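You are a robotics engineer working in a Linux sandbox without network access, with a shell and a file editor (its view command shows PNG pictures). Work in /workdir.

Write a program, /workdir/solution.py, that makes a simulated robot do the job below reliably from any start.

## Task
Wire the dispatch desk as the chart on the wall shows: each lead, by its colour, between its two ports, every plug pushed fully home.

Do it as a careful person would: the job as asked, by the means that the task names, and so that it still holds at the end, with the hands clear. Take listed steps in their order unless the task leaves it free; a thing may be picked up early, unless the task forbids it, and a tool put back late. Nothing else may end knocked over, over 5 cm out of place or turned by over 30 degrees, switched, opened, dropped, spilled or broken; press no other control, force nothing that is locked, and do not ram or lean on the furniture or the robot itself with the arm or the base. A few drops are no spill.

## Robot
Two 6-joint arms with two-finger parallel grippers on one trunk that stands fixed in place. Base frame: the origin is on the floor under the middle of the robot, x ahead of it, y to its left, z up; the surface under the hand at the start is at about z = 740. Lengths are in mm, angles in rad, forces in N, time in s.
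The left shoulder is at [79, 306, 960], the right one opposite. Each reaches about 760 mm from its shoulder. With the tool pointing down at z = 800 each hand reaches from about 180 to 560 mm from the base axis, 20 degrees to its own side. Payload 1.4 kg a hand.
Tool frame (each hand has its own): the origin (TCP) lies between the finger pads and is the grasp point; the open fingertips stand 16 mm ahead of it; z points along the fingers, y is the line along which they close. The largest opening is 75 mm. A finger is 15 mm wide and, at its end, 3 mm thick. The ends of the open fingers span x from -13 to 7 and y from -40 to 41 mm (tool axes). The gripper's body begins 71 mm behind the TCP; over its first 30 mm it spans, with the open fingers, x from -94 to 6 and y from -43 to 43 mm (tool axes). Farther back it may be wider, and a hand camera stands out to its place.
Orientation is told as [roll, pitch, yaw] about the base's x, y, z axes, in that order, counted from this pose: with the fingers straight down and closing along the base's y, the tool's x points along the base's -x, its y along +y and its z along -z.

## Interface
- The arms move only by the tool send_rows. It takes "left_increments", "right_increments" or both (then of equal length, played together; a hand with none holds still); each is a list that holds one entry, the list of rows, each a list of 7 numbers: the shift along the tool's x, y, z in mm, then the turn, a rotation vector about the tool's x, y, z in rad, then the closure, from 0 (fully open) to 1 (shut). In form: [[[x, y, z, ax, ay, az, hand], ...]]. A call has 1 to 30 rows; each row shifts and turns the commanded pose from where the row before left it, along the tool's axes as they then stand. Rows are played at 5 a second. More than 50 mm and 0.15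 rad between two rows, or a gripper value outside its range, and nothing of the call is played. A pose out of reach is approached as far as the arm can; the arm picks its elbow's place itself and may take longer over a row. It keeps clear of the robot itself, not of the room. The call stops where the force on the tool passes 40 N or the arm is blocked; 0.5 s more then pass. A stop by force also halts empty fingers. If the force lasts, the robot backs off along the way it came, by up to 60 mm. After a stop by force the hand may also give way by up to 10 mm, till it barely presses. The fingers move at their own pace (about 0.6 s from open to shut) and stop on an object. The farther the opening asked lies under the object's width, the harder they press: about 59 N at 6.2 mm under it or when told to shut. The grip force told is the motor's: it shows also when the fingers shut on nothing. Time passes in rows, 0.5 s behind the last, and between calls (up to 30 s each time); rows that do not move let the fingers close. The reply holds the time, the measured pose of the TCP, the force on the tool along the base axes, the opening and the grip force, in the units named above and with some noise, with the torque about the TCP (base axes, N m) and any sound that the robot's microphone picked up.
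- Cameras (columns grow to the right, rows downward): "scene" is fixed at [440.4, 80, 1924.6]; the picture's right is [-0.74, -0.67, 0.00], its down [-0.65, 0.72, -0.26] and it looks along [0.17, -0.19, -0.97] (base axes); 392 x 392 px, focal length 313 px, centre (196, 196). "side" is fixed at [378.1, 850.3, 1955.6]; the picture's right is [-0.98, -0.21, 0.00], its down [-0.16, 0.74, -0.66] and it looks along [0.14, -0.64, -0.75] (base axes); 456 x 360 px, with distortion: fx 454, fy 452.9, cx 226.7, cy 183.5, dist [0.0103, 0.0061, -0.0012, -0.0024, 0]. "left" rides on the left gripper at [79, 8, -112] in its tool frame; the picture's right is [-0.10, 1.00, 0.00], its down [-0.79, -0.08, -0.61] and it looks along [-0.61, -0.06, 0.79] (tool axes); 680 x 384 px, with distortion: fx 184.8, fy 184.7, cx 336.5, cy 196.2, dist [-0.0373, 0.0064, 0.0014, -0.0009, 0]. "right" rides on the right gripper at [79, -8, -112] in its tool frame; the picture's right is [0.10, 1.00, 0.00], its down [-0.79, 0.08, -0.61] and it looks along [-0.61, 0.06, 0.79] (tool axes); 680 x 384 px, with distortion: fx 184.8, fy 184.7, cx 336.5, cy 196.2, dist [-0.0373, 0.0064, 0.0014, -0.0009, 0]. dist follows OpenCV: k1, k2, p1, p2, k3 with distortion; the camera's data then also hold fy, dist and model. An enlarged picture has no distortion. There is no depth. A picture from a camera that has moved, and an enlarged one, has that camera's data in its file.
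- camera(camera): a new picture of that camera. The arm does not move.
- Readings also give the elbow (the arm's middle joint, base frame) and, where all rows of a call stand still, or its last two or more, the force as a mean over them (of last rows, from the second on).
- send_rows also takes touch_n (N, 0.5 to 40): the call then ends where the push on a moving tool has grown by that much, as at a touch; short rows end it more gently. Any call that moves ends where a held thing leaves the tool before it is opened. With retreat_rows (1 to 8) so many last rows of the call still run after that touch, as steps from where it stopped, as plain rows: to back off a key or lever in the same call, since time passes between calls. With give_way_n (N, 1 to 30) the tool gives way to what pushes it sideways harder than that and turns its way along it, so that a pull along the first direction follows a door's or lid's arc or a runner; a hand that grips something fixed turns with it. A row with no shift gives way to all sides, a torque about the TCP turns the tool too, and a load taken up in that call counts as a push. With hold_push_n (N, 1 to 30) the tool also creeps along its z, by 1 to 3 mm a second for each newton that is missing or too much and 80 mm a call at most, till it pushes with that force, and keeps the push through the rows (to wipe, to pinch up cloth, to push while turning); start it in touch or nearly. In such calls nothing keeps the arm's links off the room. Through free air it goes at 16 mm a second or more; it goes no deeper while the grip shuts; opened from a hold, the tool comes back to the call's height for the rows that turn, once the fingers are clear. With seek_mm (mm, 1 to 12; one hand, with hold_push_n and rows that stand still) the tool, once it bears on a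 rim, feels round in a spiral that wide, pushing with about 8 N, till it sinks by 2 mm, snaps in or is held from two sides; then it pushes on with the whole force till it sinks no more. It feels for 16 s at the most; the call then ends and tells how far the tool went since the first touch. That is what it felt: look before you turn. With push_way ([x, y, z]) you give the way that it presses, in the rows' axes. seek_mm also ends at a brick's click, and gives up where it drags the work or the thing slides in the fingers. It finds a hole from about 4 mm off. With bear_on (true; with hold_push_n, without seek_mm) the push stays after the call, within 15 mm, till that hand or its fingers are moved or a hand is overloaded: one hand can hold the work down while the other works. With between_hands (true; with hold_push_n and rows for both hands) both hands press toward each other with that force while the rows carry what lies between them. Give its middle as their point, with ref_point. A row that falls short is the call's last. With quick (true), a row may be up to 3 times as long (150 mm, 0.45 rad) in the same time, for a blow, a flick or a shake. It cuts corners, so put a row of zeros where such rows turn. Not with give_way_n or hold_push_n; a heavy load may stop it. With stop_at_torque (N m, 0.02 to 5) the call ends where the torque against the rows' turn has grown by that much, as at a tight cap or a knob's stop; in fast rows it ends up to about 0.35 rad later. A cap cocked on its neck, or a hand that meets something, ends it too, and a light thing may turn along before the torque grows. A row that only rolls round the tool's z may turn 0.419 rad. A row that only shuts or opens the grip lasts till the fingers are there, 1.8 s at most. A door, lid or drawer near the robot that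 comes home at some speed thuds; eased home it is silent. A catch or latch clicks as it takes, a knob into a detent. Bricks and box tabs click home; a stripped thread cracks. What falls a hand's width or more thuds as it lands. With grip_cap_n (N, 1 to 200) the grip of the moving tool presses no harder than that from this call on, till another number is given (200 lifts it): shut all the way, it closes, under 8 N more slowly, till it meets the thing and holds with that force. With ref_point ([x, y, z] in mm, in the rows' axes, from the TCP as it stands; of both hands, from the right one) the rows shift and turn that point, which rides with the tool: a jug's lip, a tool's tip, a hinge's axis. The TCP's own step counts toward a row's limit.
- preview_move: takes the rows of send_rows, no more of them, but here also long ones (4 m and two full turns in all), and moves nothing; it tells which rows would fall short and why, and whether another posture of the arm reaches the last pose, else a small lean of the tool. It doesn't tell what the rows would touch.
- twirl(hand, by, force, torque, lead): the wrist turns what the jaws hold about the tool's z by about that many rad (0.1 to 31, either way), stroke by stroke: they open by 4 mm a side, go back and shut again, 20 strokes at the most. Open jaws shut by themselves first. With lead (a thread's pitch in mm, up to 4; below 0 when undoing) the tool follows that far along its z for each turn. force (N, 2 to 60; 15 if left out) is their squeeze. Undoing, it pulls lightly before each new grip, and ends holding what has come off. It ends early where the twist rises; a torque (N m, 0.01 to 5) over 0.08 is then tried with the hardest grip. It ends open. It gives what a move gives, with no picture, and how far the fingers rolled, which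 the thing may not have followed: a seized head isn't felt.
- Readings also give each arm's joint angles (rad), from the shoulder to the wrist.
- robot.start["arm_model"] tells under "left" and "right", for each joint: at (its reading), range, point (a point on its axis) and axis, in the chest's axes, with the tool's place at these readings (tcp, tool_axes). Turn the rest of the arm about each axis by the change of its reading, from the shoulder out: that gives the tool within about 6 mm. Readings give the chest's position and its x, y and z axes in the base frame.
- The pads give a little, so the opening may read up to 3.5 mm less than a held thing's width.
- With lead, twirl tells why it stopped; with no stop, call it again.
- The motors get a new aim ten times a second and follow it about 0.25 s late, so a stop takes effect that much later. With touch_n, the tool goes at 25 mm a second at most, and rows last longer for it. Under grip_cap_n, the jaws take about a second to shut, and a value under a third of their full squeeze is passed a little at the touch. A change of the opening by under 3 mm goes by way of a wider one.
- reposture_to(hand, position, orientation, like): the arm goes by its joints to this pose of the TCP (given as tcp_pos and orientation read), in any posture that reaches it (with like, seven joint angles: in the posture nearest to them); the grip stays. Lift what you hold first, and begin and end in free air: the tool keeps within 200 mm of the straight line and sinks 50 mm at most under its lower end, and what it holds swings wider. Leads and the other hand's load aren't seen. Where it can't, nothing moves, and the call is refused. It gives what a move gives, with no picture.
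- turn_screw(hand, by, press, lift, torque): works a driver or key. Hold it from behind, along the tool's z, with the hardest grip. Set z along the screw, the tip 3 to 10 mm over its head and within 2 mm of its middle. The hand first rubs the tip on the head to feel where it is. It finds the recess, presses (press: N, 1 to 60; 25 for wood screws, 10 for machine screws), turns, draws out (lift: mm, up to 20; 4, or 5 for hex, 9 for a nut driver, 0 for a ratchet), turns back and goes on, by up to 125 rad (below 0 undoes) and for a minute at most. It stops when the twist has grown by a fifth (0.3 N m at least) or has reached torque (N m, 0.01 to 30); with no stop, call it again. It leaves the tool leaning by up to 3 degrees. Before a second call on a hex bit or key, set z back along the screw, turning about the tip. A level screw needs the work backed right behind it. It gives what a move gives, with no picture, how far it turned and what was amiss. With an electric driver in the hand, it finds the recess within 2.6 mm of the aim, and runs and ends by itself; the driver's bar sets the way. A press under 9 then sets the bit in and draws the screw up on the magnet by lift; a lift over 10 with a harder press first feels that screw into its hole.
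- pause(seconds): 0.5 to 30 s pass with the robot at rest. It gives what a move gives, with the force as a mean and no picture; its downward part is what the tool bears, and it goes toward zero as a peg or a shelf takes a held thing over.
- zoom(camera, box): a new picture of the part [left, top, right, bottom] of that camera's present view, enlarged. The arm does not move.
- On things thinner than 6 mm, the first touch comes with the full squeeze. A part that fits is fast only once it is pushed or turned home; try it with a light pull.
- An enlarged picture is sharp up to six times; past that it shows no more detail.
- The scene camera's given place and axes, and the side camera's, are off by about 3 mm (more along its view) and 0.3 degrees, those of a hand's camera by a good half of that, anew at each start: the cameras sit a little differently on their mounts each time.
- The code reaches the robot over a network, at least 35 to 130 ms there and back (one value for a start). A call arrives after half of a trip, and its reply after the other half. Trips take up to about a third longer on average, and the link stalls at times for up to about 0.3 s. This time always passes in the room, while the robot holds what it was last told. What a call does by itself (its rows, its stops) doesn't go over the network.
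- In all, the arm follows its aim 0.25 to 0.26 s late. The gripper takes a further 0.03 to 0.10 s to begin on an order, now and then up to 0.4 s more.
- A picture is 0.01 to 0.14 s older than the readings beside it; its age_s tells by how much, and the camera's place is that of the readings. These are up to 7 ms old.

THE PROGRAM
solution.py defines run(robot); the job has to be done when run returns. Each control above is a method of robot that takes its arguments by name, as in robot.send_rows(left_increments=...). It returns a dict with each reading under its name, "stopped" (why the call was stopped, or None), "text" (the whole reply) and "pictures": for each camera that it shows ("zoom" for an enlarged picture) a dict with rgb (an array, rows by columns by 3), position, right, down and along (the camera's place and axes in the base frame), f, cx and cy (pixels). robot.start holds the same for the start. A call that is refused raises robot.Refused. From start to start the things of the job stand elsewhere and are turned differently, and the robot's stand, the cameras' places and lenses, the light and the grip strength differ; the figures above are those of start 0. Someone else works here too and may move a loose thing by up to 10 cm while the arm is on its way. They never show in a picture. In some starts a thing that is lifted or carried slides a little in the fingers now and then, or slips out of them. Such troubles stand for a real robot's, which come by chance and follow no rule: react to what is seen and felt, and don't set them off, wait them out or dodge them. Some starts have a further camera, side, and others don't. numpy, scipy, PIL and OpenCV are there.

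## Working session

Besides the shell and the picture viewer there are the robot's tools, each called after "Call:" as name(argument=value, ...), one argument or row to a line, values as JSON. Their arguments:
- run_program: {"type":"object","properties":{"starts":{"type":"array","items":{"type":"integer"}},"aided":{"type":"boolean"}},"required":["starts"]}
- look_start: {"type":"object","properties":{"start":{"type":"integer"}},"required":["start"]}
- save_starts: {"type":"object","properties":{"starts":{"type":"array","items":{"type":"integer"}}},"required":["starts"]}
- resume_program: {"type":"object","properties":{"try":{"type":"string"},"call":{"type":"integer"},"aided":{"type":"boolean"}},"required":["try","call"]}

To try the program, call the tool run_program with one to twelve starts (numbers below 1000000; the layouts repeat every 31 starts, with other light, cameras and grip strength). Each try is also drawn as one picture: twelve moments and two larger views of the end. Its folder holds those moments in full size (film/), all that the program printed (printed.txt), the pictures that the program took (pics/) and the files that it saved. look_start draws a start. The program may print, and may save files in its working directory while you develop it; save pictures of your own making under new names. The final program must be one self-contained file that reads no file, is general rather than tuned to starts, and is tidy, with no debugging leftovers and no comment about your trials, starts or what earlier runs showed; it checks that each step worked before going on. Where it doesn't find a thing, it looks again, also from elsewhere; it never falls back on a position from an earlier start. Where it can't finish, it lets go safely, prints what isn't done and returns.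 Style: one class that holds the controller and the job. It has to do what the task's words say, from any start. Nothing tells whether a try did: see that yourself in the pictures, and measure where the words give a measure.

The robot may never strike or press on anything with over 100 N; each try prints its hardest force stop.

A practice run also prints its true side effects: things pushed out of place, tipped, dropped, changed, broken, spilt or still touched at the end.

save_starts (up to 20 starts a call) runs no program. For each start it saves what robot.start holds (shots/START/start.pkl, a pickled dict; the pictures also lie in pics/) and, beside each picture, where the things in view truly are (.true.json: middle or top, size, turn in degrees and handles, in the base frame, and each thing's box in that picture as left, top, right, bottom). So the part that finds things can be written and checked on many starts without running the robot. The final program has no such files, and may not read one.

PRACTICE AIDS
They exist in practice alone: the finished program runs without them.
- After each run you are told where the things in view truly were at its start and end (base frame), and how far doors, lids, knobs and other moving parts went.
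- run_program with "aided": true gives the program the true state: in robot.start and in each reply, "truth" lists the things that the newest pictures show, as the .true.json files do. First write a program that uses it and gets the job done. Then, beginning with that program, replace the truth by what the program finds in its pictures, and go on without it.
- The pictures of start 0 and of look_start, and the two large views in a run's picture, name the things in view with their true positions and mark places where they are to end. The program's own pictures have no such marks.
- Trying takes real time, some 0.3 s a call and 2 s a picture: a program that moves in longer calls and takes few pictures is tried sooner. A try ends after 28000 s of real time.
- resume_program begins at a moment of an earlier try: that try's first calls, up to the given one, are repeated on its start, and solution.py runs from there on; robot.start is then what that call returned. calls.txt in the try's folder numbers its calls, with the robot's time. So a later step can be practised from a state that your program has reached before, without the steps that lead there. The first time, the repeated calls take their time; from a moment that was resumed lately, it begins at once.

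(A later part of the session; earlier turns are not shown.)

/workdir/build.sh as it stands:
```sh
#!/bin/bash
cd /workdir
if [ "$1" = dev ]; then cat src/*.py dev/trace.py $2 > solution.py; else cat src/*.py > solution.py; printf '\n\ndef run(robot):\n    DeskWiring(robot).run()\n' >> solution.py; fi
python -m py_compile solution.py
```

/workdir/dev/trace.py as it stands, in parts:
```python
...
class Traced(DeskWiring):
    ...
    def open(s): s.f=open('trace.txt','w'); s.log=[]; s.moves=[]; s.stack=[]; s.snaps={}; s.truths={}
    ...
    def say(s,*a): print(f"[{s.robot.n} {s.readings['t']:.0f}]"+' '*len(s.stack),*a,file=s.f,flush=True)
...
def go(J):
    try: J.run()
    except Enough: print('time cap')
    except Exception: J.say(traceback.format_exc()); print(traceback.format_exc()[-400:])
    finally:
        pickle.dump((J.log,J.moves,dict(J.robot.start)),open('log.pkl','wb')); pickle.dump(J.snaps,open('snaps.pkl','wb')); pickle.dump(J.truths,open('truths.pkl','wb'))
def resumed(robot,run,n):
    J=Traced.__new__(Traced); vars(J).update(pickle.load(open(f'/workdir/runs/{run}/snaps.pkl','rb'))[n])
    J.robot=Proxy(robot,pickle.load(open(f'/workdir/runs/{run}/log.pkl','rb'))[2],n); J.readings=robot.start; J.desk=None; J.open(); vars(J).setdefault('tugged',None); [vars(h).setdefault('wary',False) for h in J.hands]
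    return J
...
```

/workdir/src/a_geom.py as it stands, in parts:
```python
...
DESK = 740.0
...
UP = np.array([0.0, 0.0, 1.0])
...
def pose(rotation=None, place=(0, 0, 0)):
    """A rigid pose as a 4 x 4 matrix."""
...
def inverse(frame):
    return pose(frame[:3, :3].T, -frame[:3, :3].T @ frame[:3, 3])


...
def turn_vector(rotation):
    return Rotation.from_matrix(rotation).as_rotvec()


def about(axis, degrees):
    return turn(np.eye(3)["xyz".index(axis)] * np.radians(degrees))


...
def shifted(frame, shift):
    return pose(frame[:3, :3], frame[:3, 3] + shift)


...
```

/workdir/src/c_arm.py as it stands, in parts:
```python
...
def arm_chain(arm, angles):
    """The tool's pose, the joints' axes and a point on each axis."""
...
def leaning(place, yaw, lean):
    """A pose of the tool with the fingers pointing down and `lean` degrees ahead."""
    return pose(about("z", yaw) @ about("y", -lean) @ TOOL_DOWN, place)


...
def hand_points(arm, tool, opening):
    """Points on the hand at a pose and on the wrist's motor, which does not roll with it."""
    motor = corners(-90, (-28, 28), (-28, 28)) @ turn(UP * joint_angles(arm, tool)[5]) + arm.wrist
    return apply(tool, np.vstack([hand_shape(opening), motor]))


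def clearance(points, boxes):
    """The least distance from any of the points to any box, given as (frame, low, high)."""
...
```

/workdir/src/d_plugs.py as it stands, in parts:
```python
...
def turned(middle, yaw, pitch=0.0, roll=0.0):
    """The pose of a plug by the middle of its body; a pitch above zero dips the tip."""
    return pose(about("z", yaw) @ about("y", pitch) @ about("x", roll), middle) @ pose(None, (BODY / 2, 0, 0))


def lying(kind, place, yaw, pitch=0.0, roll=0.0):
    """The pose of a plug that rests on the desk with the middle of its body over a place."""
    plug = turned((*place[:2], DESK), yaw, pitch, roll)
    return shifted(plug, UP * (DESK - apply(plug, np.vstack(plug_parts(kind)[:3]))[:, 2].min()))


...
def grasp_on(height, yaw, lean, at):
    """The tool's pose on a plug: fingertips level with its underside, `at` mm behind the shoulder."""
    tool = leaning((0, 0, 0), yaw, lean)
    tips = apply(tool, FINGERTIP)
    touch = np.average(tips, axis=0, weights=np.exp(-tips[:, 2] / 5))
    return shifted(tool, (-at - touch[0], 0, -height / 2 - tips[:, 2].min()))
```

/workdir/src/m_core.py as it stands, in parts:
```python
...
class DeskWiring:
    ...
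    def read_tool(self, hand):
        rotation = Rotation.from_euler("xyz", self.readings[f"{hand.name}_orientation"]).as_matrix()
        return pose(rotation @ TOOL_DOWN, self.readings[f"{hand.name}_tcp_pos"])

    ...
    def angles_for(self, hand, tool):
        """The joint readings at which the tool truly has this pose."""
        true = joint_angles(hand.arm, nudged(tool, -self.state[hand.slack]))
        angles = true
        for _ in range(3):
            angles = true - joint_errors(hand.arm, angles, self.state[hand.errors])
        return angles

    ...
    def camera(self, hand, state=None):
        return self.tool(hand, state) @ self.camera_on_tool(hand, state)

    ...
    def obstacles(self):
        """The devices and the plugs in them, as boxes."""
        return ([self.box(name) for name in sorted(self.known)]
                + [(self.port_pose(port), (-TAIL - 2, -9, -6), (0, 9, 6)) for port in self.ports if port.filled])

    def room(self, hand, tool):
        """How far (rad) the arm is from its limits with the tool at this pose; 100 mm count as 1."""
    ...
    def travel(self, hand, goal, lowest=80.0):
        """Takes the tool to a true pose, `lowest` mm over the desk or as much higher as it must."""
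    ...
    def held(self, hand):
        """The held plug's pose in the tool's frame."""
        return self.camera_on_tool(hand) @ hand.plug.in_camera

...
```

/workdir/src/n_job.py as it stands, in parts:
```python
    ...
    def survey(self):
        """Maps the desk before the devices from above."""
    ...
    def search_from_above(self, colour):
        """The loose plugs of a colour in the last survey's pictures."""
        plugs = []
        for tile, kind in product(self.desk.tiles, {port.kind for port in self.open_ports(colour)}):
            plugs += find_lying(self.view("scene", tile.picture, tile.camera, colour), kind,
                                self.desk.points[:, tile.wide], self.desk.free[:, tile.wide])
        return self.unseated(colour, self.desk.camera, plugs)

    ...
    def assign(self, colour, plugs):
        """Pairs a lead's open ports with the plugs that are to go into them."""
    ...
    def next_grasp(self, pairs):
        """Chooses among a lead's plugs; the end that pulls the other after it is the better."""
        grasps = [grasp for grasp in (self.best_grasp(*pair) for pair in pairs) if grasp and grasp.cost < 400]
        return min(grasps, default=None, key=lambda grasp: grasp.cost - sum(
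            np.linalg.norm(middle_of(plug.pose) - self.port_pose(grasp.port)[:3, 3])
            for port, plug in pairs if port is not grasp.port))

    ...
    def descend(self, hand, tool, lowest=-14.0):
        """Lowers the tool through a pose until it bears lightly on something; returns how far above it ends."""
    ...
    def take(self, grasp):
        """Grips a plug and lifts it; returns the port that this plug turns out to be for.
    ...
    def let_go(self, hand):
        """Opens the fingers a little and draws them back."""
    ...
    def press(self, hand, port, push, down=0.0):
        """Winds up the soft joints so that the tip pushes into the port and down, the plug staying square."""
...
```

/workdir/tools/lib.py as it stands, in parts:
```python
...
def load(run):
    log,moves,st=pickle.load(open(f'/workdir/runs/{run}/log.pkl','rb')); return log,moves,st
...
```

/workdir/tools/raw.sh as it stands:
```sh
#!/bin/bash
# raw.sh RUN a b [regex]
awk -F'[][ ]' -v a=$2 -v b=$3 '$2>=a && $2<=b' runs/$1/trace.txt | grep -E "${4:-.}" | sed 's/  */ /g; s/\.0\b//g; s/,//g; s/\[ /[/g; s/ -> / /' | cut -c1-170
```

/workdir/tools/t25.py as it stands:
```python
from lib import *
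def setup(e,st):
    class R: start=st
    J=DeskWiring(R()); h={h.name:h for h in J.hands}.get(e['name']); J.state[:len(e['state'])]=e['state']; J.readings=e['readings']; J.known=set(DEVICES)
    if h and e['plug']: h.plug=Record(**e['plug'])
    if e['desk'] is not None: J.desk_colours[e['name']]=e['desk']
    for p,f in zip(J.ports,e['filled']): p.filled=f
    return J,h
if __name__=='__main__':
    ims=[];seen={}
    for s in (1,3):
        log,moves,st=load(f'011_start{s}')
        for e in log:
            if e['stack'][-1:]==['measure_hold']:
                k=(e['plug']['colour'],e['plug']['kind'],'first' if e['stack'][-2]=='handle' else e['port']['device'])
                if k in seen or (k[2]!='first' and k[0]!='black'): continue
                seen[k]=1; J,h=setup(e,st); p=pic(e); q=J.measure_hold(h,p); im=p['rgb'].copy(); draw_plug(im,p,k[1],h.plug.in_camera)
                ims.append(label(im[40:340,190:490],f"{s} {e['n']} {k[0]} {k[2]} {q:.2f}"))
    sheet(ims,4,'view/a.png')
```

```bash
cd /workdir && python tools/story.py 023_start{2017,4003,6020,8011,12037} | grep -E "023_|MISS|!!|tug|inspect|regrip|!|find_dev" | cut -c1-230
```

```text
023_start2017
29/95 find_devices -> 429.5 21:
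74/156 black computer R -20 0 14 0 10 125 349 -329 -127: h.47 !!the black plug does not lie as it was
82/172 black computer L 46 0 23 0 10 39 445 -97 -30: f? h !!the black plug does not lie as it was
91/192 black computer R 20 180 14 0 10 175 345 -346 155: h !!the black plug does not lie as it was
99/204 black computer L 46 0 23 0 10 46 441 -66 -38: f? h !!the black plug does not lie as it was
133/313 find_devices -> 428.4 22: BYHAND
146/342 black computer L 40 0 19 0 10 0 344 -220 -84: h.81 d11.6 !!something lies under the fingers BYHAND
173/398 black computer L 46 0 19 0 10 54 345 -218 -81: h.81 d10.3 !!something lies under the fingers
427/724 tug green 382.8 187.9 74: d3.8 w2.6 !!something held the left arm back
744/1117 inspect white computer:.
880/1292 inspect white scale:.
023_start4003
28/92 find_devices -> 509.3 17:
338/486 white scale R 40 0 23 0 6 CR 65 427 -214 -72: h.86(p-1 r-17) d-1.5 d-0.2 w15.2 w12.9 m1.4. m1.7 !!something held the right arm back LAY 416 -285 745 -60 0 0 r 62  d0.4
569/777 red printer L 40 0 19 0 10 0 409 103 56: h.99 d-0.9 w10.6 m1.9. m1.8 !!something held the left arm back LAY 427 190 746 40 0 0 l 69  d0.8
680/909 tug red 465.9 -144.5 74: d-1.4 w1.5
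023_start6020
29/93 find_devices -> 441.2 16:
211/318 tug green 376.2 -264 74: d1.6 w2.3
360/485 tug black 327.8 48.6 746: d-0.2 w4.6
547/703 yellow power R 20 0 7 0 6 CR 149 311 -16 87: h.66 d-0.8 d0.5 w13.3 LAY 283 -51 746 80 0 0 r 111  !!something held the right arm back d1
023_start8011
29/91 find_devices -> 507.8 33:
136/224 black power L 20 0 19 0 10 248 481 109 76: h.78 d5.8 w8.5 LAY 382 191 746 20 0 0 l 88  ! ['stopped in row 1 (left hand): the held thing left the to !!the black plug slipped out of the fin
156/256 black power L 0 0 14 0 10 231 457 131 83: h.64(p2 r13) d28.3 !!something lies under the fingers
434/597 tug green 388.4 344.7 74: d-0.4 w2.1
023_start12037
30/93 find_devices -> 475.1 22:
539/700 tug red 345.2 -50.7 746.: d-1.6 w2.4 !!something held the left arm back
562/731 red power L 20 0 7 0 6 CR 200 348 -45 -83: h.61 d-0.3 d2 w1 !!the fingers did not close on the red 
589/773 tug red 355.6 -49.9 746.: d2.5 w2
```

```bash
cd /workdir && cat > tools/gaps.py <<'E'
# gaps.py PREFIX... : true gap (mm short of home) before snap, after snap and at the end, for power/computer ports
import glob,re,sys,pickle,collections,numpy as np
tip={'red':9.5,'black':9.5,'yellow':13,'green':9,'white':9}
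B=collections.defaultdict(list); A=collections.defaultdict(list); Z=collections.defaultdict(list); D=[]
for r in sorted(sum((glob.glob(f'runs/{p}_start*') for p in sys.argv[1:]),[])):
    T=pickle.load(open(r+'/truths.pkl','rb')); end=T[max(T)]
    cx=[d['centre'][0] for t in T.values() for d in t if 'computer' in d['name']]; face=470 if cx[0]<570 else 520
    snap=False; last=None
    for l in open(r+'/trace.txt'):
        m=re.search(r'(?:handle|inspect) (\w+) (\w+)',l)
        if m: c,dev=m.groups()
        if 'heard: snap' in l: snap=True; before=last
        m=re.search(r'press -> F ([-\d.]+).*TRUE \[([-\d.]+), ([-\d.]+)',l)
        if m and dev in('power','computer'):
            d=re.search(r'dev \[([-\d.]+)',l); f=float(d[1])-75 if d and dev=='computer' else face
            last=f-(38-tip[c])/2-float(m[2])
            if snap and float(m[1])==0:
                B[tip[c]].append(before); A[tip[c]].append(last)
                e=[p for p in end if p['name']==c+' plug' and abs(p['centre'][1]-float(m[3]))<8]
                if e:
                    g=(cx[-1]-75 if dev=='computer' else face)-(38-tip[c])/2-e[0]['centre'][0]; Z[tip[c]].append(g)
                    if g-last>=1 and g>1: D.append((r[5:],c,dev,last,g))
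        if 'push_home' in l: snap=False
for n,X in (('before',B),('after',A),('end',Z)):
    for k,v in X.items(): print(n,k,sorted(collections.Counter(v).items(),key=lambda x:x[0] or 0))
print(D)
E
python tools/gaps.py 018 019 022 023
```

```text
before 13 [(1.5, 2), (2.5, 4), (3.5, 11), (4.5, 54)]
before 9.5 [(1.75, 6), (2.75, 2), (3.75, 49), (4.75, 51)]
before 9 [(1.5, 2), (2.5, 2), (3.5, 16), (4.5, 51), (7.5, 1)]
after 13 [(-0.5, 2), (0.5, 68), (1.5, 1)]
after 9.5 [(-0.25, 95), (0.75, 9), (1.75, 4)]
after 9 [(-0.5, 21), (0.5, 48), (1.5, 2), (5.5, 1)]
end 13 [(-0.5, 2), (0.5, 67), (1.5, 1)]
end 9.5 [(-0.25, 85), (0.75, 16), (1.75, 4), (2.75, 1)]
end 9 [(-0.5, 15), (0.5, 52), (1.5, 3), (5.5, 1)]
[('023_start10029', 'black', 'computer', 0.75, 2.75), ('023_start12037', 'green', 'computer', -0.5, 1.5)]
```

```bash
cd /workdir && sed -i 's/if g-last>=1 and g>1: D.append((r\[5:\],c,dev,last,g))/if g>1 or (before or 9)<2: D.append((r[5:],l.split()[0],c,dev,before,last,g))/' tools/gaps.py && python tools/gaps.py 018 019 022 023 | tail -1; tools/raw.sh 023_start6020 346 356 "feed|press|!"; tools/raw.sh 023_start9035 921 929 "feed|press|!"
```

```text
[('018_start10', '[408', 'green', 'computer', 2.5, 1.5, 1.5), ('018_start10', '[683', 'white', 'computer', 4.5, 1.5, 1.5), ('018_start8', '[70', 'black', 'power', 1.75, -0.25, -0.25), ('019_start12', '[339', 'black', 'computer', 1.75, -0.25, -0.25), ('019_start13', '[723', 'white', 'computer', 7.5, 5.5, 5.5), ('019_start14', '[136', 'black', 'power', 1.75, -0.25, 0.75), ('019_start15', '[349', 'black', 'power', 4.75, 1.75, 1.75), ('019_start18', '[349', 'green', 'computer', 1.5, 0.5, 0.5), ('019_start18', '[482', 'red', 'power', 1.75, -0.25, -0.25), ('019_start19', '[456', 'red', 'power', 1.75, -0.25, -0.25), ('022_start28', '[279',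 'yellow', 'computer', 1.5, 0.5, 0.5), ('022_start28', '[560', 'red', 'power', 4.75, 1.75, 1.75), ('023_start10029', '[339', 'black', 'computer', 4.75, 0.75, 2.75), ('023_start10029', '[710', 'yellow', 'power', 4.5, 1.5, 1.5), ('023_start12037', '[192', 'black', 'power', 1.75, -0.25, 0.75), ('023_start12037', '[411', 'green', 'computer', 4.5, -0.5, 1.5), ('023_start3010', '[129', 'yellow', 'computer', 1.5, 0.5, 0.5), ('023_start6020', '[354', 'black', 'computer', 4.75, 1.75, 1.75), ('023_start8011', '[380', 'green', 'computer', 1.5, 0.5, 0.5), ('023_start9035', '[927', 'red', 'power', 4.75, 1.75, 1.75)]
[349 473] feed [1. -0.6 0.2] [-3.9 -0.1 2.9] TRUE [449 -129 779] yaw 1 tilt 91 dev [545 -150] 0 
[350 474] press F 5 [2.5 -1.3 1.2] [-0.2 0.2 -0.1] [-5.9 -2.1 1.7] TRUE [449 -129 779] yaw 1 tilt 92 dev [545 -150] 0 
[351 475] press F 8 [4.1 -2.2 1. ] [-0.2 0.1 -0.2] [-7.9 -1 2.6] TRUE [450 -129 779] yaw 1 tilt 92 dev [545 -150] 0 
[352 476] press F 11 [5.1 -2.4 0.8] [-0.1 -0.1 -0.2] [-10 1.1 5.2] TRUE [451 -129 779] yaw 1 tilt 92 dev [545 -150] 0 
[353 477] ! ['heard: snap']
[353 477] press F 13 [8.1 -3.1 0.5] [0.2 -0.5 -0.4] [-9.6 1.7 4.9] TRUE [454 -129 779] yaw 1 tilt 92 dev [545 -150] 0 
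[354 478] press F 0 [6.2 -0.6 0.5] [0.2 0.2 0.1] [2.7 1 -3] TRUE [454 -129 779] yaw 1 tilt 92 dev [545 -150] 0 
[922 1203] feed [1.2 0.6 -0.4] [-4.2 0.8 2.7] TRUE [448 70 779] yaw 0 tilt 91 
[923 1204] press F 5 [3.6 0.7 1. ] [-0.2 -0.8 0.1] [-3 -0.5 -0.6] TRUE [450 70 779] yaw 0 tilt 92 
[924 1205] press F 8 [4.4 1.4 0.2] [-0.1 -0.6 0.2] [-7.9 0.7 1.9] TRUE [450 70 779] yaw 0 tilt 92 
[925 1206] press F 11 [5.9 1.7 -0.1] [-0.3 -0.5 0.4] [-11.4 1.5 4.7] TRUE [451 70 779] yaw 1 tilt 92 
[926 1206] ! ['heard: snap']
[926 1206] press F 13 [8.9 2. -0.2] [-0.3 -0.8 0.7] [-10 0.9 4.7] TRUE [454 70 779] yaw 1 tilt 93 
[927 1208] press F 0 [7.3 0.4 0.2] [-0.3 -0.1 0. ] [0.8 -2 -1.2] TRUE [454 70 779] yaw 0 tilt 92 
```

```bash
cd /workdir && tools/raw.sh 019_start13 715 724 "feed|press|!"; cat >> dev/trace.py <<'E'
def resumed_mid(robot,run,n):
    S=pickle.load(open(f'/workdir/runs/{run}/snaps.pkl','rb')); J=resumed(robot,run,max(k for k in S if k<=n)); J.robot.n=n
    log,moves,_=pickle.load(open(f'/workdir/runs/{run}/log.pkl','rb')); e=[e for e in log if e['n']<=n][-1]; m=[m for m in moves if m[0]<=n][-1]
    h=J.hands[m[1]=='right']; J.state=e['state']; J.doubt=np.float64(e['doubt']); J.doubt+=np.diag(np.diag(J.doubt))*1e-4; h.aim=arm_chain(h.arm,m[3])[0]; h.parked=False
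    if e['plug']: h.plug=Record(**e['plug']); h.opening=0.0
    J.port=[p for p in J.ports if (p.colour,p.device)==(e['port']['colour'],e['port']['device'])][0]
    return J,h,J.port
E
cat > dev/x.py <<'E'
def run(robot):
    J,h,p=resumed_mid(robot,RUN,CALL)
    def job():
        for F,d in ((13,8.8),(13,8.8),(13,4),(15,8),(17,11),(19,13),(0,0)): J.press(h,p,F,d)
    J.run=job; go(J)
RUN,CALL='023_start6020',353
E
./build.sh dev dev/x.py; sed -n 352,355p runs/023_start6020/calls.txt | cut -c1-200
```

```text
[718 1122] feed [1.7 1.1 0.4] [-3.8 -1.1 2.3] TRUE [490 -46 780] yaw -5 tilt 91 dev [593 9] -5 
[719 1122] press F 5 [4.7 -0.4 0.9] [-0.4 -1.9 -0.5] [-6.3 -0.5 0.6] TRUE [491 -47 780] yaw -5 tilt 91 dev [593 9] -5 
[720 1123] press F 8 [7. -1. 0.8] [0.2 -1.3 -0.3] [-5.8 3 3.9] TRUE [493 -47 780] yaw -5 tilt 90 dev [593 9] -5 
[721 1124] press F 11 [9.8 -1.9 -0.2] [0.5 -0.8 -0.3] [-9.6 0.1 3.8] TRUE [496 -48 780] yaw -5 tilt 90 dev [593 9] -5 
[722 1125] ! ['heard: snap']
[722 1125] press F 13 [12.2 -2.1 -0.6] [0.7 -0.8 -0.4] [-15.3 -0.9 7.5] TRUE [498 -48 780] yaw -5 tilt 90 dev [593 9] -5 
[723 1126] press F 0 [9.6 -0.2 0.3] [0.7 0.1 0. ] [-1.4 -1.7 -3.3] TRUE [498 -48 780] yaw -5 tilt 89 dev [593 9] -5 
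352 475.8 s send_rows
353 476.6 s send_rows
354 477.5 s send_rows
355 479.3 s send_rows
```

Call:
resume_program(
  try="023_start6020",
  call=353,
  aided=true,
)

```text
start 6020: the program ran to its end; ended at 482 s after 7 calls; force stops 0; side effects: black lead b is still touched; picture: runs/024_start6020/film.png
truly, at the start (base frame, mm): white lead middle [240.0, -80.0, 743.0]; white plug middle [242.0, 66.0, 745.0], turned -1.0 degrees; white plug middle [239.0, -224.0, 745.0], turned 179.0 degrees; red lead middle [393.0, -74.0, 744.0]; red plug middle [356.0, 96.0, 746.0], turned 4.0 degrees; red plug middle [459.0, -237.0, 746.0], turned -153.0 degrees; yellow lead middle [326.0, -160.0, 743.0]; yellow plug middle [325.0, -13.0, 746.0], turned 2.0 degrees; yellow plug middle [326.0, -307.0, 746.0], turned 180.0 degrees; black lead middle [363.0, -179.0, 743.0]; black plug middle [338.0, 5.0, 746.0], turned 14.0 degrees; black plug middle [367.0, -364.0, 746.0], turned -180.0 degrees; green lead middle [419.0, -213.0, 742.0]; green plug middle [406.0, 36.0, 745.0], turned 3.0 degrees; green plug middle [429.0, -463.0, 745.0], turned -177.0 degrees; brown order box left inner wall middle [345.0, -480.0, 741.0], turned to -0.0 degrees (shut 90.0, open 0.0)
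truly, at the end (base frame, mm): white lead middle [240.0, -80.0, 743.0]; white plug middle [242.0, 66.0, 745.0], turned -1.0 degrees; white plug middle [239.0, -224.0, 745.0], turned 179.0 degrees; red lead middle [357.0, 87.0, 761.0]; red plug middle [443.0, 136.0, 780.0], turned -73.0 degrees; red plug middle [456.0, 70.0, 780.0], turned -89.0 degrees; yellow lead middle [326.0, -160.0, 743.0]; yellow plug middle [325.0, -12.0, 746.0], turned 0.0 degrees; yellow plug middle [326.0, -307.0, 746.0], turned 180.0 degrees; black lead middle [343.0, -97.0, 759.0]; black plug middle [338.0, 51.0, 746.0], turned -174.0 degrees; black plug middle [456.0, -129.0, 779.0], turned -89.0 degrees; green lead middle [306.0, -1.0, 750.0]; green plug middle [423.0, 193.0, 780.0], turned -71.0 degrees; green plug middle [299.0, -178.0, 746.0], turned -54.0 degrees; small computer middle [545.0, -150.0, 776.0], turned -90.0 degrees
truly, parts that move: brown order box left inner wall turns from 90 (shut) to 0 (open) degrees: -0 at the start, -0 to -0 on the way, -0 at the end; brown order box left front ear turns from 90 (shut) to 0 (open) degrees: -0 at the start, -0 to -0 on the way, -0 at the end
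```

```bash
cd /workdir; ls -d runs/024*; tools/raw.sh $(basename runs/024*) 0 9999
```

```text
runs/024_start6020
[354 478] press F 13 [9.4 -2.4 0.5] [0.4 -0.3 -0.2] [-13 0 7.2] TRUE [456 -129 779] yaw 1 tilt 92 dev [545 -150] 0 
[355 478] press F 13 [9.6 -2.6 0.3] [0.3 -0.3 -0.2] [-15.2 -0.9 10] TRUE [456 -129 779] yaw 1 tilt 92 dev [545 -150] 0 
[356 479] press F 13 [10.5 -2.9 1.9] [0.1 -0.3 -0.1] [-14.8 -0.8 2.9] TRUE [456 -129 779] yaw 1 tilt 92 dev [545 -150] 0 
[357 480] press F 15 [10.5 -3.3 0.9] [0.1 -0.1 -0.2] [-17.6 -1.2 7.9] TRUE [456 -129 779] yaw 1 tilt 92 dev [545 -150] 0 
[358 480] press F 17 [10.3 -3.6 0.3] [0.1 0.1 -0.2] [-17 -0.9 12.1] TRUE [456 -129 779] yaw 1 tilt 92 dev [545 -150] 0 
[359 481] press F 19 [10.6 -3.8 0.2] [0. 0.1 -0.1] [-20.4 0.2 13.5] TRUE [456 -129 779] yaw 1 tilt 92 dev [545 -150] 0 
[360 482] press F 0 [8.2 -1.4 -0.6] [0.2 0.5 0.4] [-7 -0.2 5.4] TRUE [456 -129 779] yaw 1 tilt 92 dev [545 -150] 0 
```

```bash
cd /workdir
for r in runs/01[3-9]_start* runs/02[23]_start*; do [ -f $r/trace.txt ] && python tools/story.py $(basename $r) 2>/dev/null | grep -E " r-?([2-9][0-9])\)" | sed "s/^/$(basename $r) /" | cut -c1-170; done | grep -v 9035
```

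```text
013_start0 303/515 white scale L 0 0 14 0 115 337 -39 -162: h.9(p-1 r-90) w8.6 LAY 413 -293 748 60 0 38 
013_start0 323/563 white scale R 40 0 19 0 0 390 -331 -24: h.97(p0 r81) w8.6 LAY 391 -327 748 -20 0 38 
013_start0 341/596 white scale R 40 0 19 0 0 369 -335 -39: h.92(p-1 r81) w8.6 LAY 391 -344 748 -20 0 -38 
013_start0 360/632 white scale R 40 0 19 0 60 378 -334 -43: h.98(p-3 r90) ! ['stopped in row 3 (right hand): the force on the tool pas !!the right arm was stopped
013_start0 371/650 white scale R 40 0 23 0 112 378 -334 -43: h.99(p-3 r90) ! ['stopped in row 1 (right hand): the force on the tool pas w13.8 w8.6 LAY 391 -344 748 -20 0 
013_start0 395/694 white scale R 40 0 19 0 168 376 -334 -47: h.94(p-4 r90)
013_start1 144/225 yellow power R 20 0 19 0 121 366 143 91: h.94(p19 r-87) !!the yellow plug lies out of the wrist
014_start7 245/440 yellow computer R 0 0 23 0 10 124 552 -345 -94: h.67(p17 r-89) d-7.1 w0 !!the fingers did not close on the yell
014_start7 294/516 yellow computer R 0 0 14 0 6 CR 271 552 -345 -94: h.66(p25 r-88) d-8.6 d-4.3 w0 !!the fingers did not close on the yell
014_start7 326/570 yellow computer R 0 0 23 0 6 131 481 -344 -88: h.65(p9 r-88) d-4 w0 !!the fingers did not close on the yell
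019_start16 417/618 white scale R 40 0 19 0 10 116 477 -190 -76: h.82(p29 r87) h.94 d-2.3 w12.5 m1.9. m1.5. m1.5.. m1.5 OK
019_start16 638/971 green printer L 40 0 19 0 6 CR 127 373 69 -16: h.73 h.8(p-17 r-25) d1.8 d0.2 w12.5 m1.9 LAY 396 119 745 -20 0 0  d-2
022_start29 268/402 green printer L 0 0 14 0 10 137 399 149 94: h.81(p-25 r70) h.9 d-2.9 w13 LAY 358 322 745 40 0 0 l 122  d-3.6
023_start2017 448/757 green printer R 40 0 14 -14 10 198 406 180 90: h.96(p-5 r-89) d-1.9 w8.5 LAY 348 183 748 20 0 -38 r 139  d-0.1
023_start8011 386/540 green printer L 0 0 14 0 10 115 433 266 105: h.94(p-1 r87) d-1.5 w8.6 LAY 392 327 748 -20 0 -38 l 111  d2.3
023_start8011 458/626 green printer L 40 0 19 0 6 CR 139 392 278 41: h(p-1 r-41) h.98(p0 r-41) d-1.7 d2.3 w12.8 m2.0. m2.1. m2.1. OK
```

```bash
cd /workdir && cat > tools/t73.py <<'E'
from t25 import *
np.set_printoptions(precision=0,suppress=True,linewidth=200)
for r in sorted(glob.glob('runs/023*')):
    log,moves,st=load(r[5:]); e=log[-1]; J,_=setup(e,st); o=[]
    for h in J.hands:
        T=leaning((380,0,830),-90*h.side,45); o.append(arm_chain(h.arm,J.angles_for(h,T))[0][:3,3]-T[:3,3])
    print(r[14:],o[0],o[1],o[0]-o[1],end=' | ')
print()
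print(np.degrees(h.arm.limits).T)
h=J.hands[1]; on=grasp_on(14,0,40,19)
for z in (60,110):
  for yaw in (0,30,60,90,120):
    print(z,yaw,[ (t,round(J.room(h,turned((330,20,DESK+z),yaw,0,t)@on),1)) for t in range(-150,151,30) if J.room(h,turned((330,20,DESK+z),yaw,0,t)@on)>0 and hand_points(h.arm,turned((330,20,DESK+z),yaw,0,t)@on,16)[:,2].min()>DESK])
E
python tools/t73.py | sed 's/np.float64//g'
```

```text
10029 [ 8. -2.  5.] [10. 10.  5.] [ -2. -11.   0.] | 1024 [ -2. -11.   6.] [  2. -11.  -6.] [-3. -0. 12.] | 11013 [13. -8.  8.] [8. 2. 3.] [  5. -10.   5.] | 12037 [ 7. -8.  9.] [6. 5. 5.] [  1. -13.   4.] | 2017 [  2. -14.  11.] [  5. -10.   0.] [-3. -5. 11.] | 3010 [ 10. -13.  11.] [15.  4. -1.] [ -5. -17.  12.] | 4003 [ 4.  0. -1.] [ 5.  6. -1.] [-1. -5.  0.] | 5027 [  5. -13.   7.] [ 7. -3.  6.] [ -2. -10.   2.] | 6020 [9. 4. 8.] [ 8. 11.  8.] [ 2. -8.  0.] | 7013 [-4. 10. -1.] [-8. -0. -1.] [ 4. 10. -0.] | 8011 [ 1. -6.  3.] [ 4. -2.  1.] [-2. -4.  2.] | 9035 [5. 1. 5.] [4. 5. 5.] [ 0. -4. -0.] | 
[[-148.  -88.  -12.  -74.  -88. -118.]
 [ 173.  118.  161.  102.   88.  118.]]
60 0 []
60 30 [(0, (0.0)), (30, (0.2)), (60, (0.4))]
60 60 [(-30, (0.3)), (0, (0.6)), (30, (0.8)), (60, (0.4))]
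60 90 [(-30, (0.6)), (0, (0.8)), (30, (0.5))]
60 120 [(-60, (0.2)), (-30, (0.7)), (0, (0.6))]
110 0 [(-30, (0.1)), (0, (0.2)), (30, (0.2))]
110 30 [(-30, (0.2)), (0, (0.3)), (30, (0.4)), (60, (0.5))]
110 60 [(-60, (0.1)), (-30, (0.4)), (0, (0.7)), (30, (0.7)), (60, (0.4)), (90, (0.0))]
110 90 [(-60, (0.2)), (-30, (0.7)), (0, (0.7)), (30, (0.5))]
110 120 [(-60, (0.3)), (-30, (0.7)), (0, (0.6))]
```

```bash
cd /workdir && cat > dev/x.py <<'E'
def run(robot):
    J=resumed(robot,'023_start9035',238); L,R=J.hands
    def prev(h,T):
        rows=[];cur=h.aim
        for G in T:
            s=inverse(cur)@G; rows.append([*map(float,s[:3,3]),*map(float,turn_vector(s[:3,:3])),0.8]); cur=G
        J.say(J.robot.preview_move(**{f'{h.name}_increments':[rows]})['text'][:900])
    def grab():
        J.survey(); g=J.next_grasp(J.assign('yellow',J.search_from_above('yellow'))); J.port=g.port; J.take(g); return g.hand,inverse(J.held(g.hand))
    def put(h,on,place,yaw,roll):
        T=lying('net',place,yaw,0,roll)@on; J.travel(h,shifted(T,UP*20),0); J.descend(h,T); J.let_go(h)
    def job():
        J.tried=[]
        R.opening=L.opening=15.0
        J.travel(R,leaning((380,0,900),90,40)); P=J.read_tool(R)[:3,3]; J.travel(L,leaning((380,120,900),-90,40))
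        prev(L,[leaning(P+(0,d,0),-90,40) for d in range(90,-1,-10)])
        prev(L,[leaning(P+(0,d,-15),-90,65) for d in range(90,-1,-10)])
        prev(L,[leaning(P+(0,d,-15),-90,65)@pose(about('z',90)) for d in range(90,-1,-10)])
        h,on=grab()
        J.travel(h,turned((330,20,DESK+100),50,0,90+85)@on); J.robot.camera(camera='scene'); J.robot.pause(seconds=30); J.robot.pause(seconds=30)
        put(h,on,(320,37),60,142)
        h,on=grab()
        for k in range(2):
            J.travel(h,turned((330,20,DESK+100),50,0,90+85)@on)
            J.travel(h,turned((400,-20,DESK+100),10,0,90+85)@on)
        put(h,on,(320,37),60,142)
        h,on=grab()
    J.run=job; go(J)
E
./build.sh dev dev/x.py
```

```text
(no output)
```

Call:
resume_program(
  try="023_start9035",
  call=238,
  aided=true,
)

```text
start 9035: the program ran to its end; ended at 638 s after 191 calls; force stops 0; side effects: yellow lead a is still touched; picture: runs/025_start9035/film.png
truly, at the start (base frame, mm): white lead middle [263.0, -178.0, 743.0]; white plug middle [261.0, -32.0, 745.0], turned 1.0 degrees; white plug middle [265.0, -322.0, 745.0], turned -179.0 degrees; red lead middle [294.0, -160.0, 743.0]; red plug middle [295.0, 16.0, 746.0], turned 0.0 degrees; red plug middle [295.0, -336.0, 746.0], turned -180.0 degrees; yellow lead middle [326.0, -160.0, 743.0]; yellow plug middle [326.0, -13.0, 746.0], turned 1.0 degrees; yellow plug middle [326.0, -307.0, 746.0], turned 180.0 degrees; black lead middle [345.0, -146.0, 745.0]; black plug middle [332.0, 25.0, 746.0], turned 24.0 degrees; black plug middle [244.0, -277.0, 746.0], turned 118.0 degrees; green lead middle [356.0, -154.0, 742.0]; green plug middle [363.0, 94.0, 745.0], turned -5.0 degrees; green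 plug middle [360.0, -404.0, 745.0], turned 177.0 degrees; brown order box left inner wall middle [345.0, -480.0, 741.0], turned to -0.0 degrees (shut 90.0, open 0.0)
truly, at the end (base frame, mm): white lead middle [263.0, -178.0, 743.0]; white plug middle [261.0, -32.0, 745.0], turned 1.0 degrees; white plug middle [265.0, -322.0, 745.0], turned -179.0 degrees; red lead middle [290.0, -162.0, 743.0]; red plug middle [287.0, 13.0, 746.0], turned -4.0 degrees; red plug middle [294.0, -337.0, 746.0], turned 180.0 degrees; yellow lead middle [342.0, -59.0, 772.0]; yellow plug middle [311.0, 41.0, 787.0], turned -65.0 degrees; yellow plug middle [457.0, -85.0, 780.0], turned -91.0 degrees; black lead middle [362.0, -48.0, 760.0]; black plug middle [456.0, 25.0, 780.0], turned -90.0 degrees; black plug middle [455.0, -129.0, 779.0], turned -87.0 degrees; green lead middle [357.0, -154.0, 742.0]; green plug middle [363.0, 94.0, 745.0], turned -5.0 degrees; green plug middle [360.0, -404.0, 745.0], turned 178.0 degrees; small computer middle [545.0, -150.0, 776.0], turned -90.0 degrees
truly, parts that move: brown order box left inner wall turns from 90 (shut) to 0 (open) degrees: -0 at the start, -0 to -0 on the way, -0 at the end; brown order box left front ear turns from 90 (shut) to 0 (open) degrees: -0 at the start, -0 to -0 on the way, -0 at the end
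```

```bash
cd /workdir; grep -vE "track|survey|search|next_grasp|fingers" runs/025*/trace.txt | cut -c1-700
```

```text
[242 376] every row is in reach
[243 376] every row is in reach
[244 376] left hand would fall short: row 1, 2, 3, 4, 5, 6, 7, 8, 9, 10 (row 1: joint 6 at its end (1 is at the shoulder); short by 9.0 mm and 0.541 rad; no clear posture reaches the last pose from here; it does with the tool turned by [0.0, -0.105, 0.244] rad about the base axes)
[252 398]  look_at_lying -> net 0.98 [304.4  50.5 751.3] [ 85.   0. -84.] TRUE [311.0, 53.0, 748.0] yaw -95.0 tilt 90  
[259 407]  descend -> 1.0 
[260 409]  grip -> 0.0 11.3 z 1.6 [-0.3, -0.2, 0.4] 
[303 505] descend -> 3.7 
[304 507]  grip -> 23.3 23.0 z 12.1 [-1.8, -0.9, 3.6] 
[311 522]  look_at_lying -> net 0.99 [310.2  46.  751.5] [ 76.   0. -84.] TRUE [317.0, 49.0, 748.0] yaw -104.0 tilt 90  
[318 531]  descend -> 0.9 
[319 532]  grip -> 0.0 11.3 z 1.0 [-1.0, -0.8, 1.8] 
[412 609] descend -> 3.6 
[413 611]  grip -> 23.3 23.0 z 12.1 [-0.4, -0.1, 3.0] 
[420 626]  look_at_lying -> net 0.98 [307.6  41.  750.8] [ 66.  -0. -90.] TRUE [315.0, 44.0, 747.0] yaw -112.0 tilt 90  
[427 635]  descend -> 1.4 
[428 636]  grip -> 0.0 11.3 z 1.7 [0.0, -0.7, 0.7] 
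```

```bash
cd /workdir
cat > tools/t74.py <<'E'
from t25 import *
np.set_printoptions(precision=0,suppress=True,linewidth=200)
log,moves,st=load('023_start9035'); e=log[-1]; J,_=setup(e,st); L,R=J.hands
on=grasp_on(14,0,40,19)
for y in (-250,-150,-50,50,150):
  for z in (70,110):
    out=[]
    for yaw in (30,50,70,90,110):
        best=(-9,)
        for x,pitch,roll,psi in product((300,340,380),(0,-15,-30,-45),(0,),(0,90,180,270)):
            P=turned((x,y,DESK+z),yaw,pitch,roll); T=P@on
            H=[P@leaning((d,0,0),180,90)@pose(about('z',psi+k)) for d,k in ((57,0),(12,0),(12,90))]
            room=min([J.room(R,T)]+[J.room(L,t) for t in H])
            if room>max(best[0],0):
                pts=np.vstack([hand_points(L.arm,t,30) for t in H]+[hand_points(R.arm,T,30)])
                if pts[:,2].min()>DESK+30 and clearance(pts,J.obstacles())>15: best=(round(float(room),2),x,pitch,psi)
        if best[0]>0: out.append((yaw,*best))
    print(y,z,out)
E
python tools/t74.py
```

```text
-250 70 []
-250 110 [(70, 0.41, 300, -15, 270), (90, 0.12, 380, -15, 270)]
-150 70 []
-150 110 [(70, 0.33, 340, -30, 270), (90, 0.57, 340, -15, 270), (110, 0.1, 340, -15, 0)]
-50 70 []
-50 110 [(50, 0.03, 300, -30, 270), (70, 0.34, 340, -30, 270), (90, 0.45, 300, -30, 270), (110, 0.38, 380, -15, 270)]
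50 70 []
50 110 [(70, 0.44, 300, -30, 180), (90, 0.48, 340, -30, 270), (110, 0.41, 380, -15, 270)]
150 70 []
150 110 [(70, 0.24, 300, -30, 180), (90, 0.47, 340, -30, 180), (110, 0.42, 340, -30, 270)]
```

```bash
cd /workdir && ls && wc -l src/* && cat build.sh
```

```text
__pycache__
build.sh
cache
dev
holds.pkl
old
pics
runs
shots
solution.py
src
start0
tools
view
   130 src/a_geom.py
   209 src/b_faces.py
   119 src/c_arm.py
   372 src/d_plugs.py
   375 src/m_core.py
   829 src/n_job.py
  2034 total
#!/bin/bash
cd /workdir
if [ "$1" = dev ]; then cat src/*.py dev/trace.py $2 > solution.py; else cat src/*.py > solution.py; printf '\n\ndef run(robot):\n    DeskWiring(robot).run()\n' >> solution.py; fi
python -m py_compile solution.py
```

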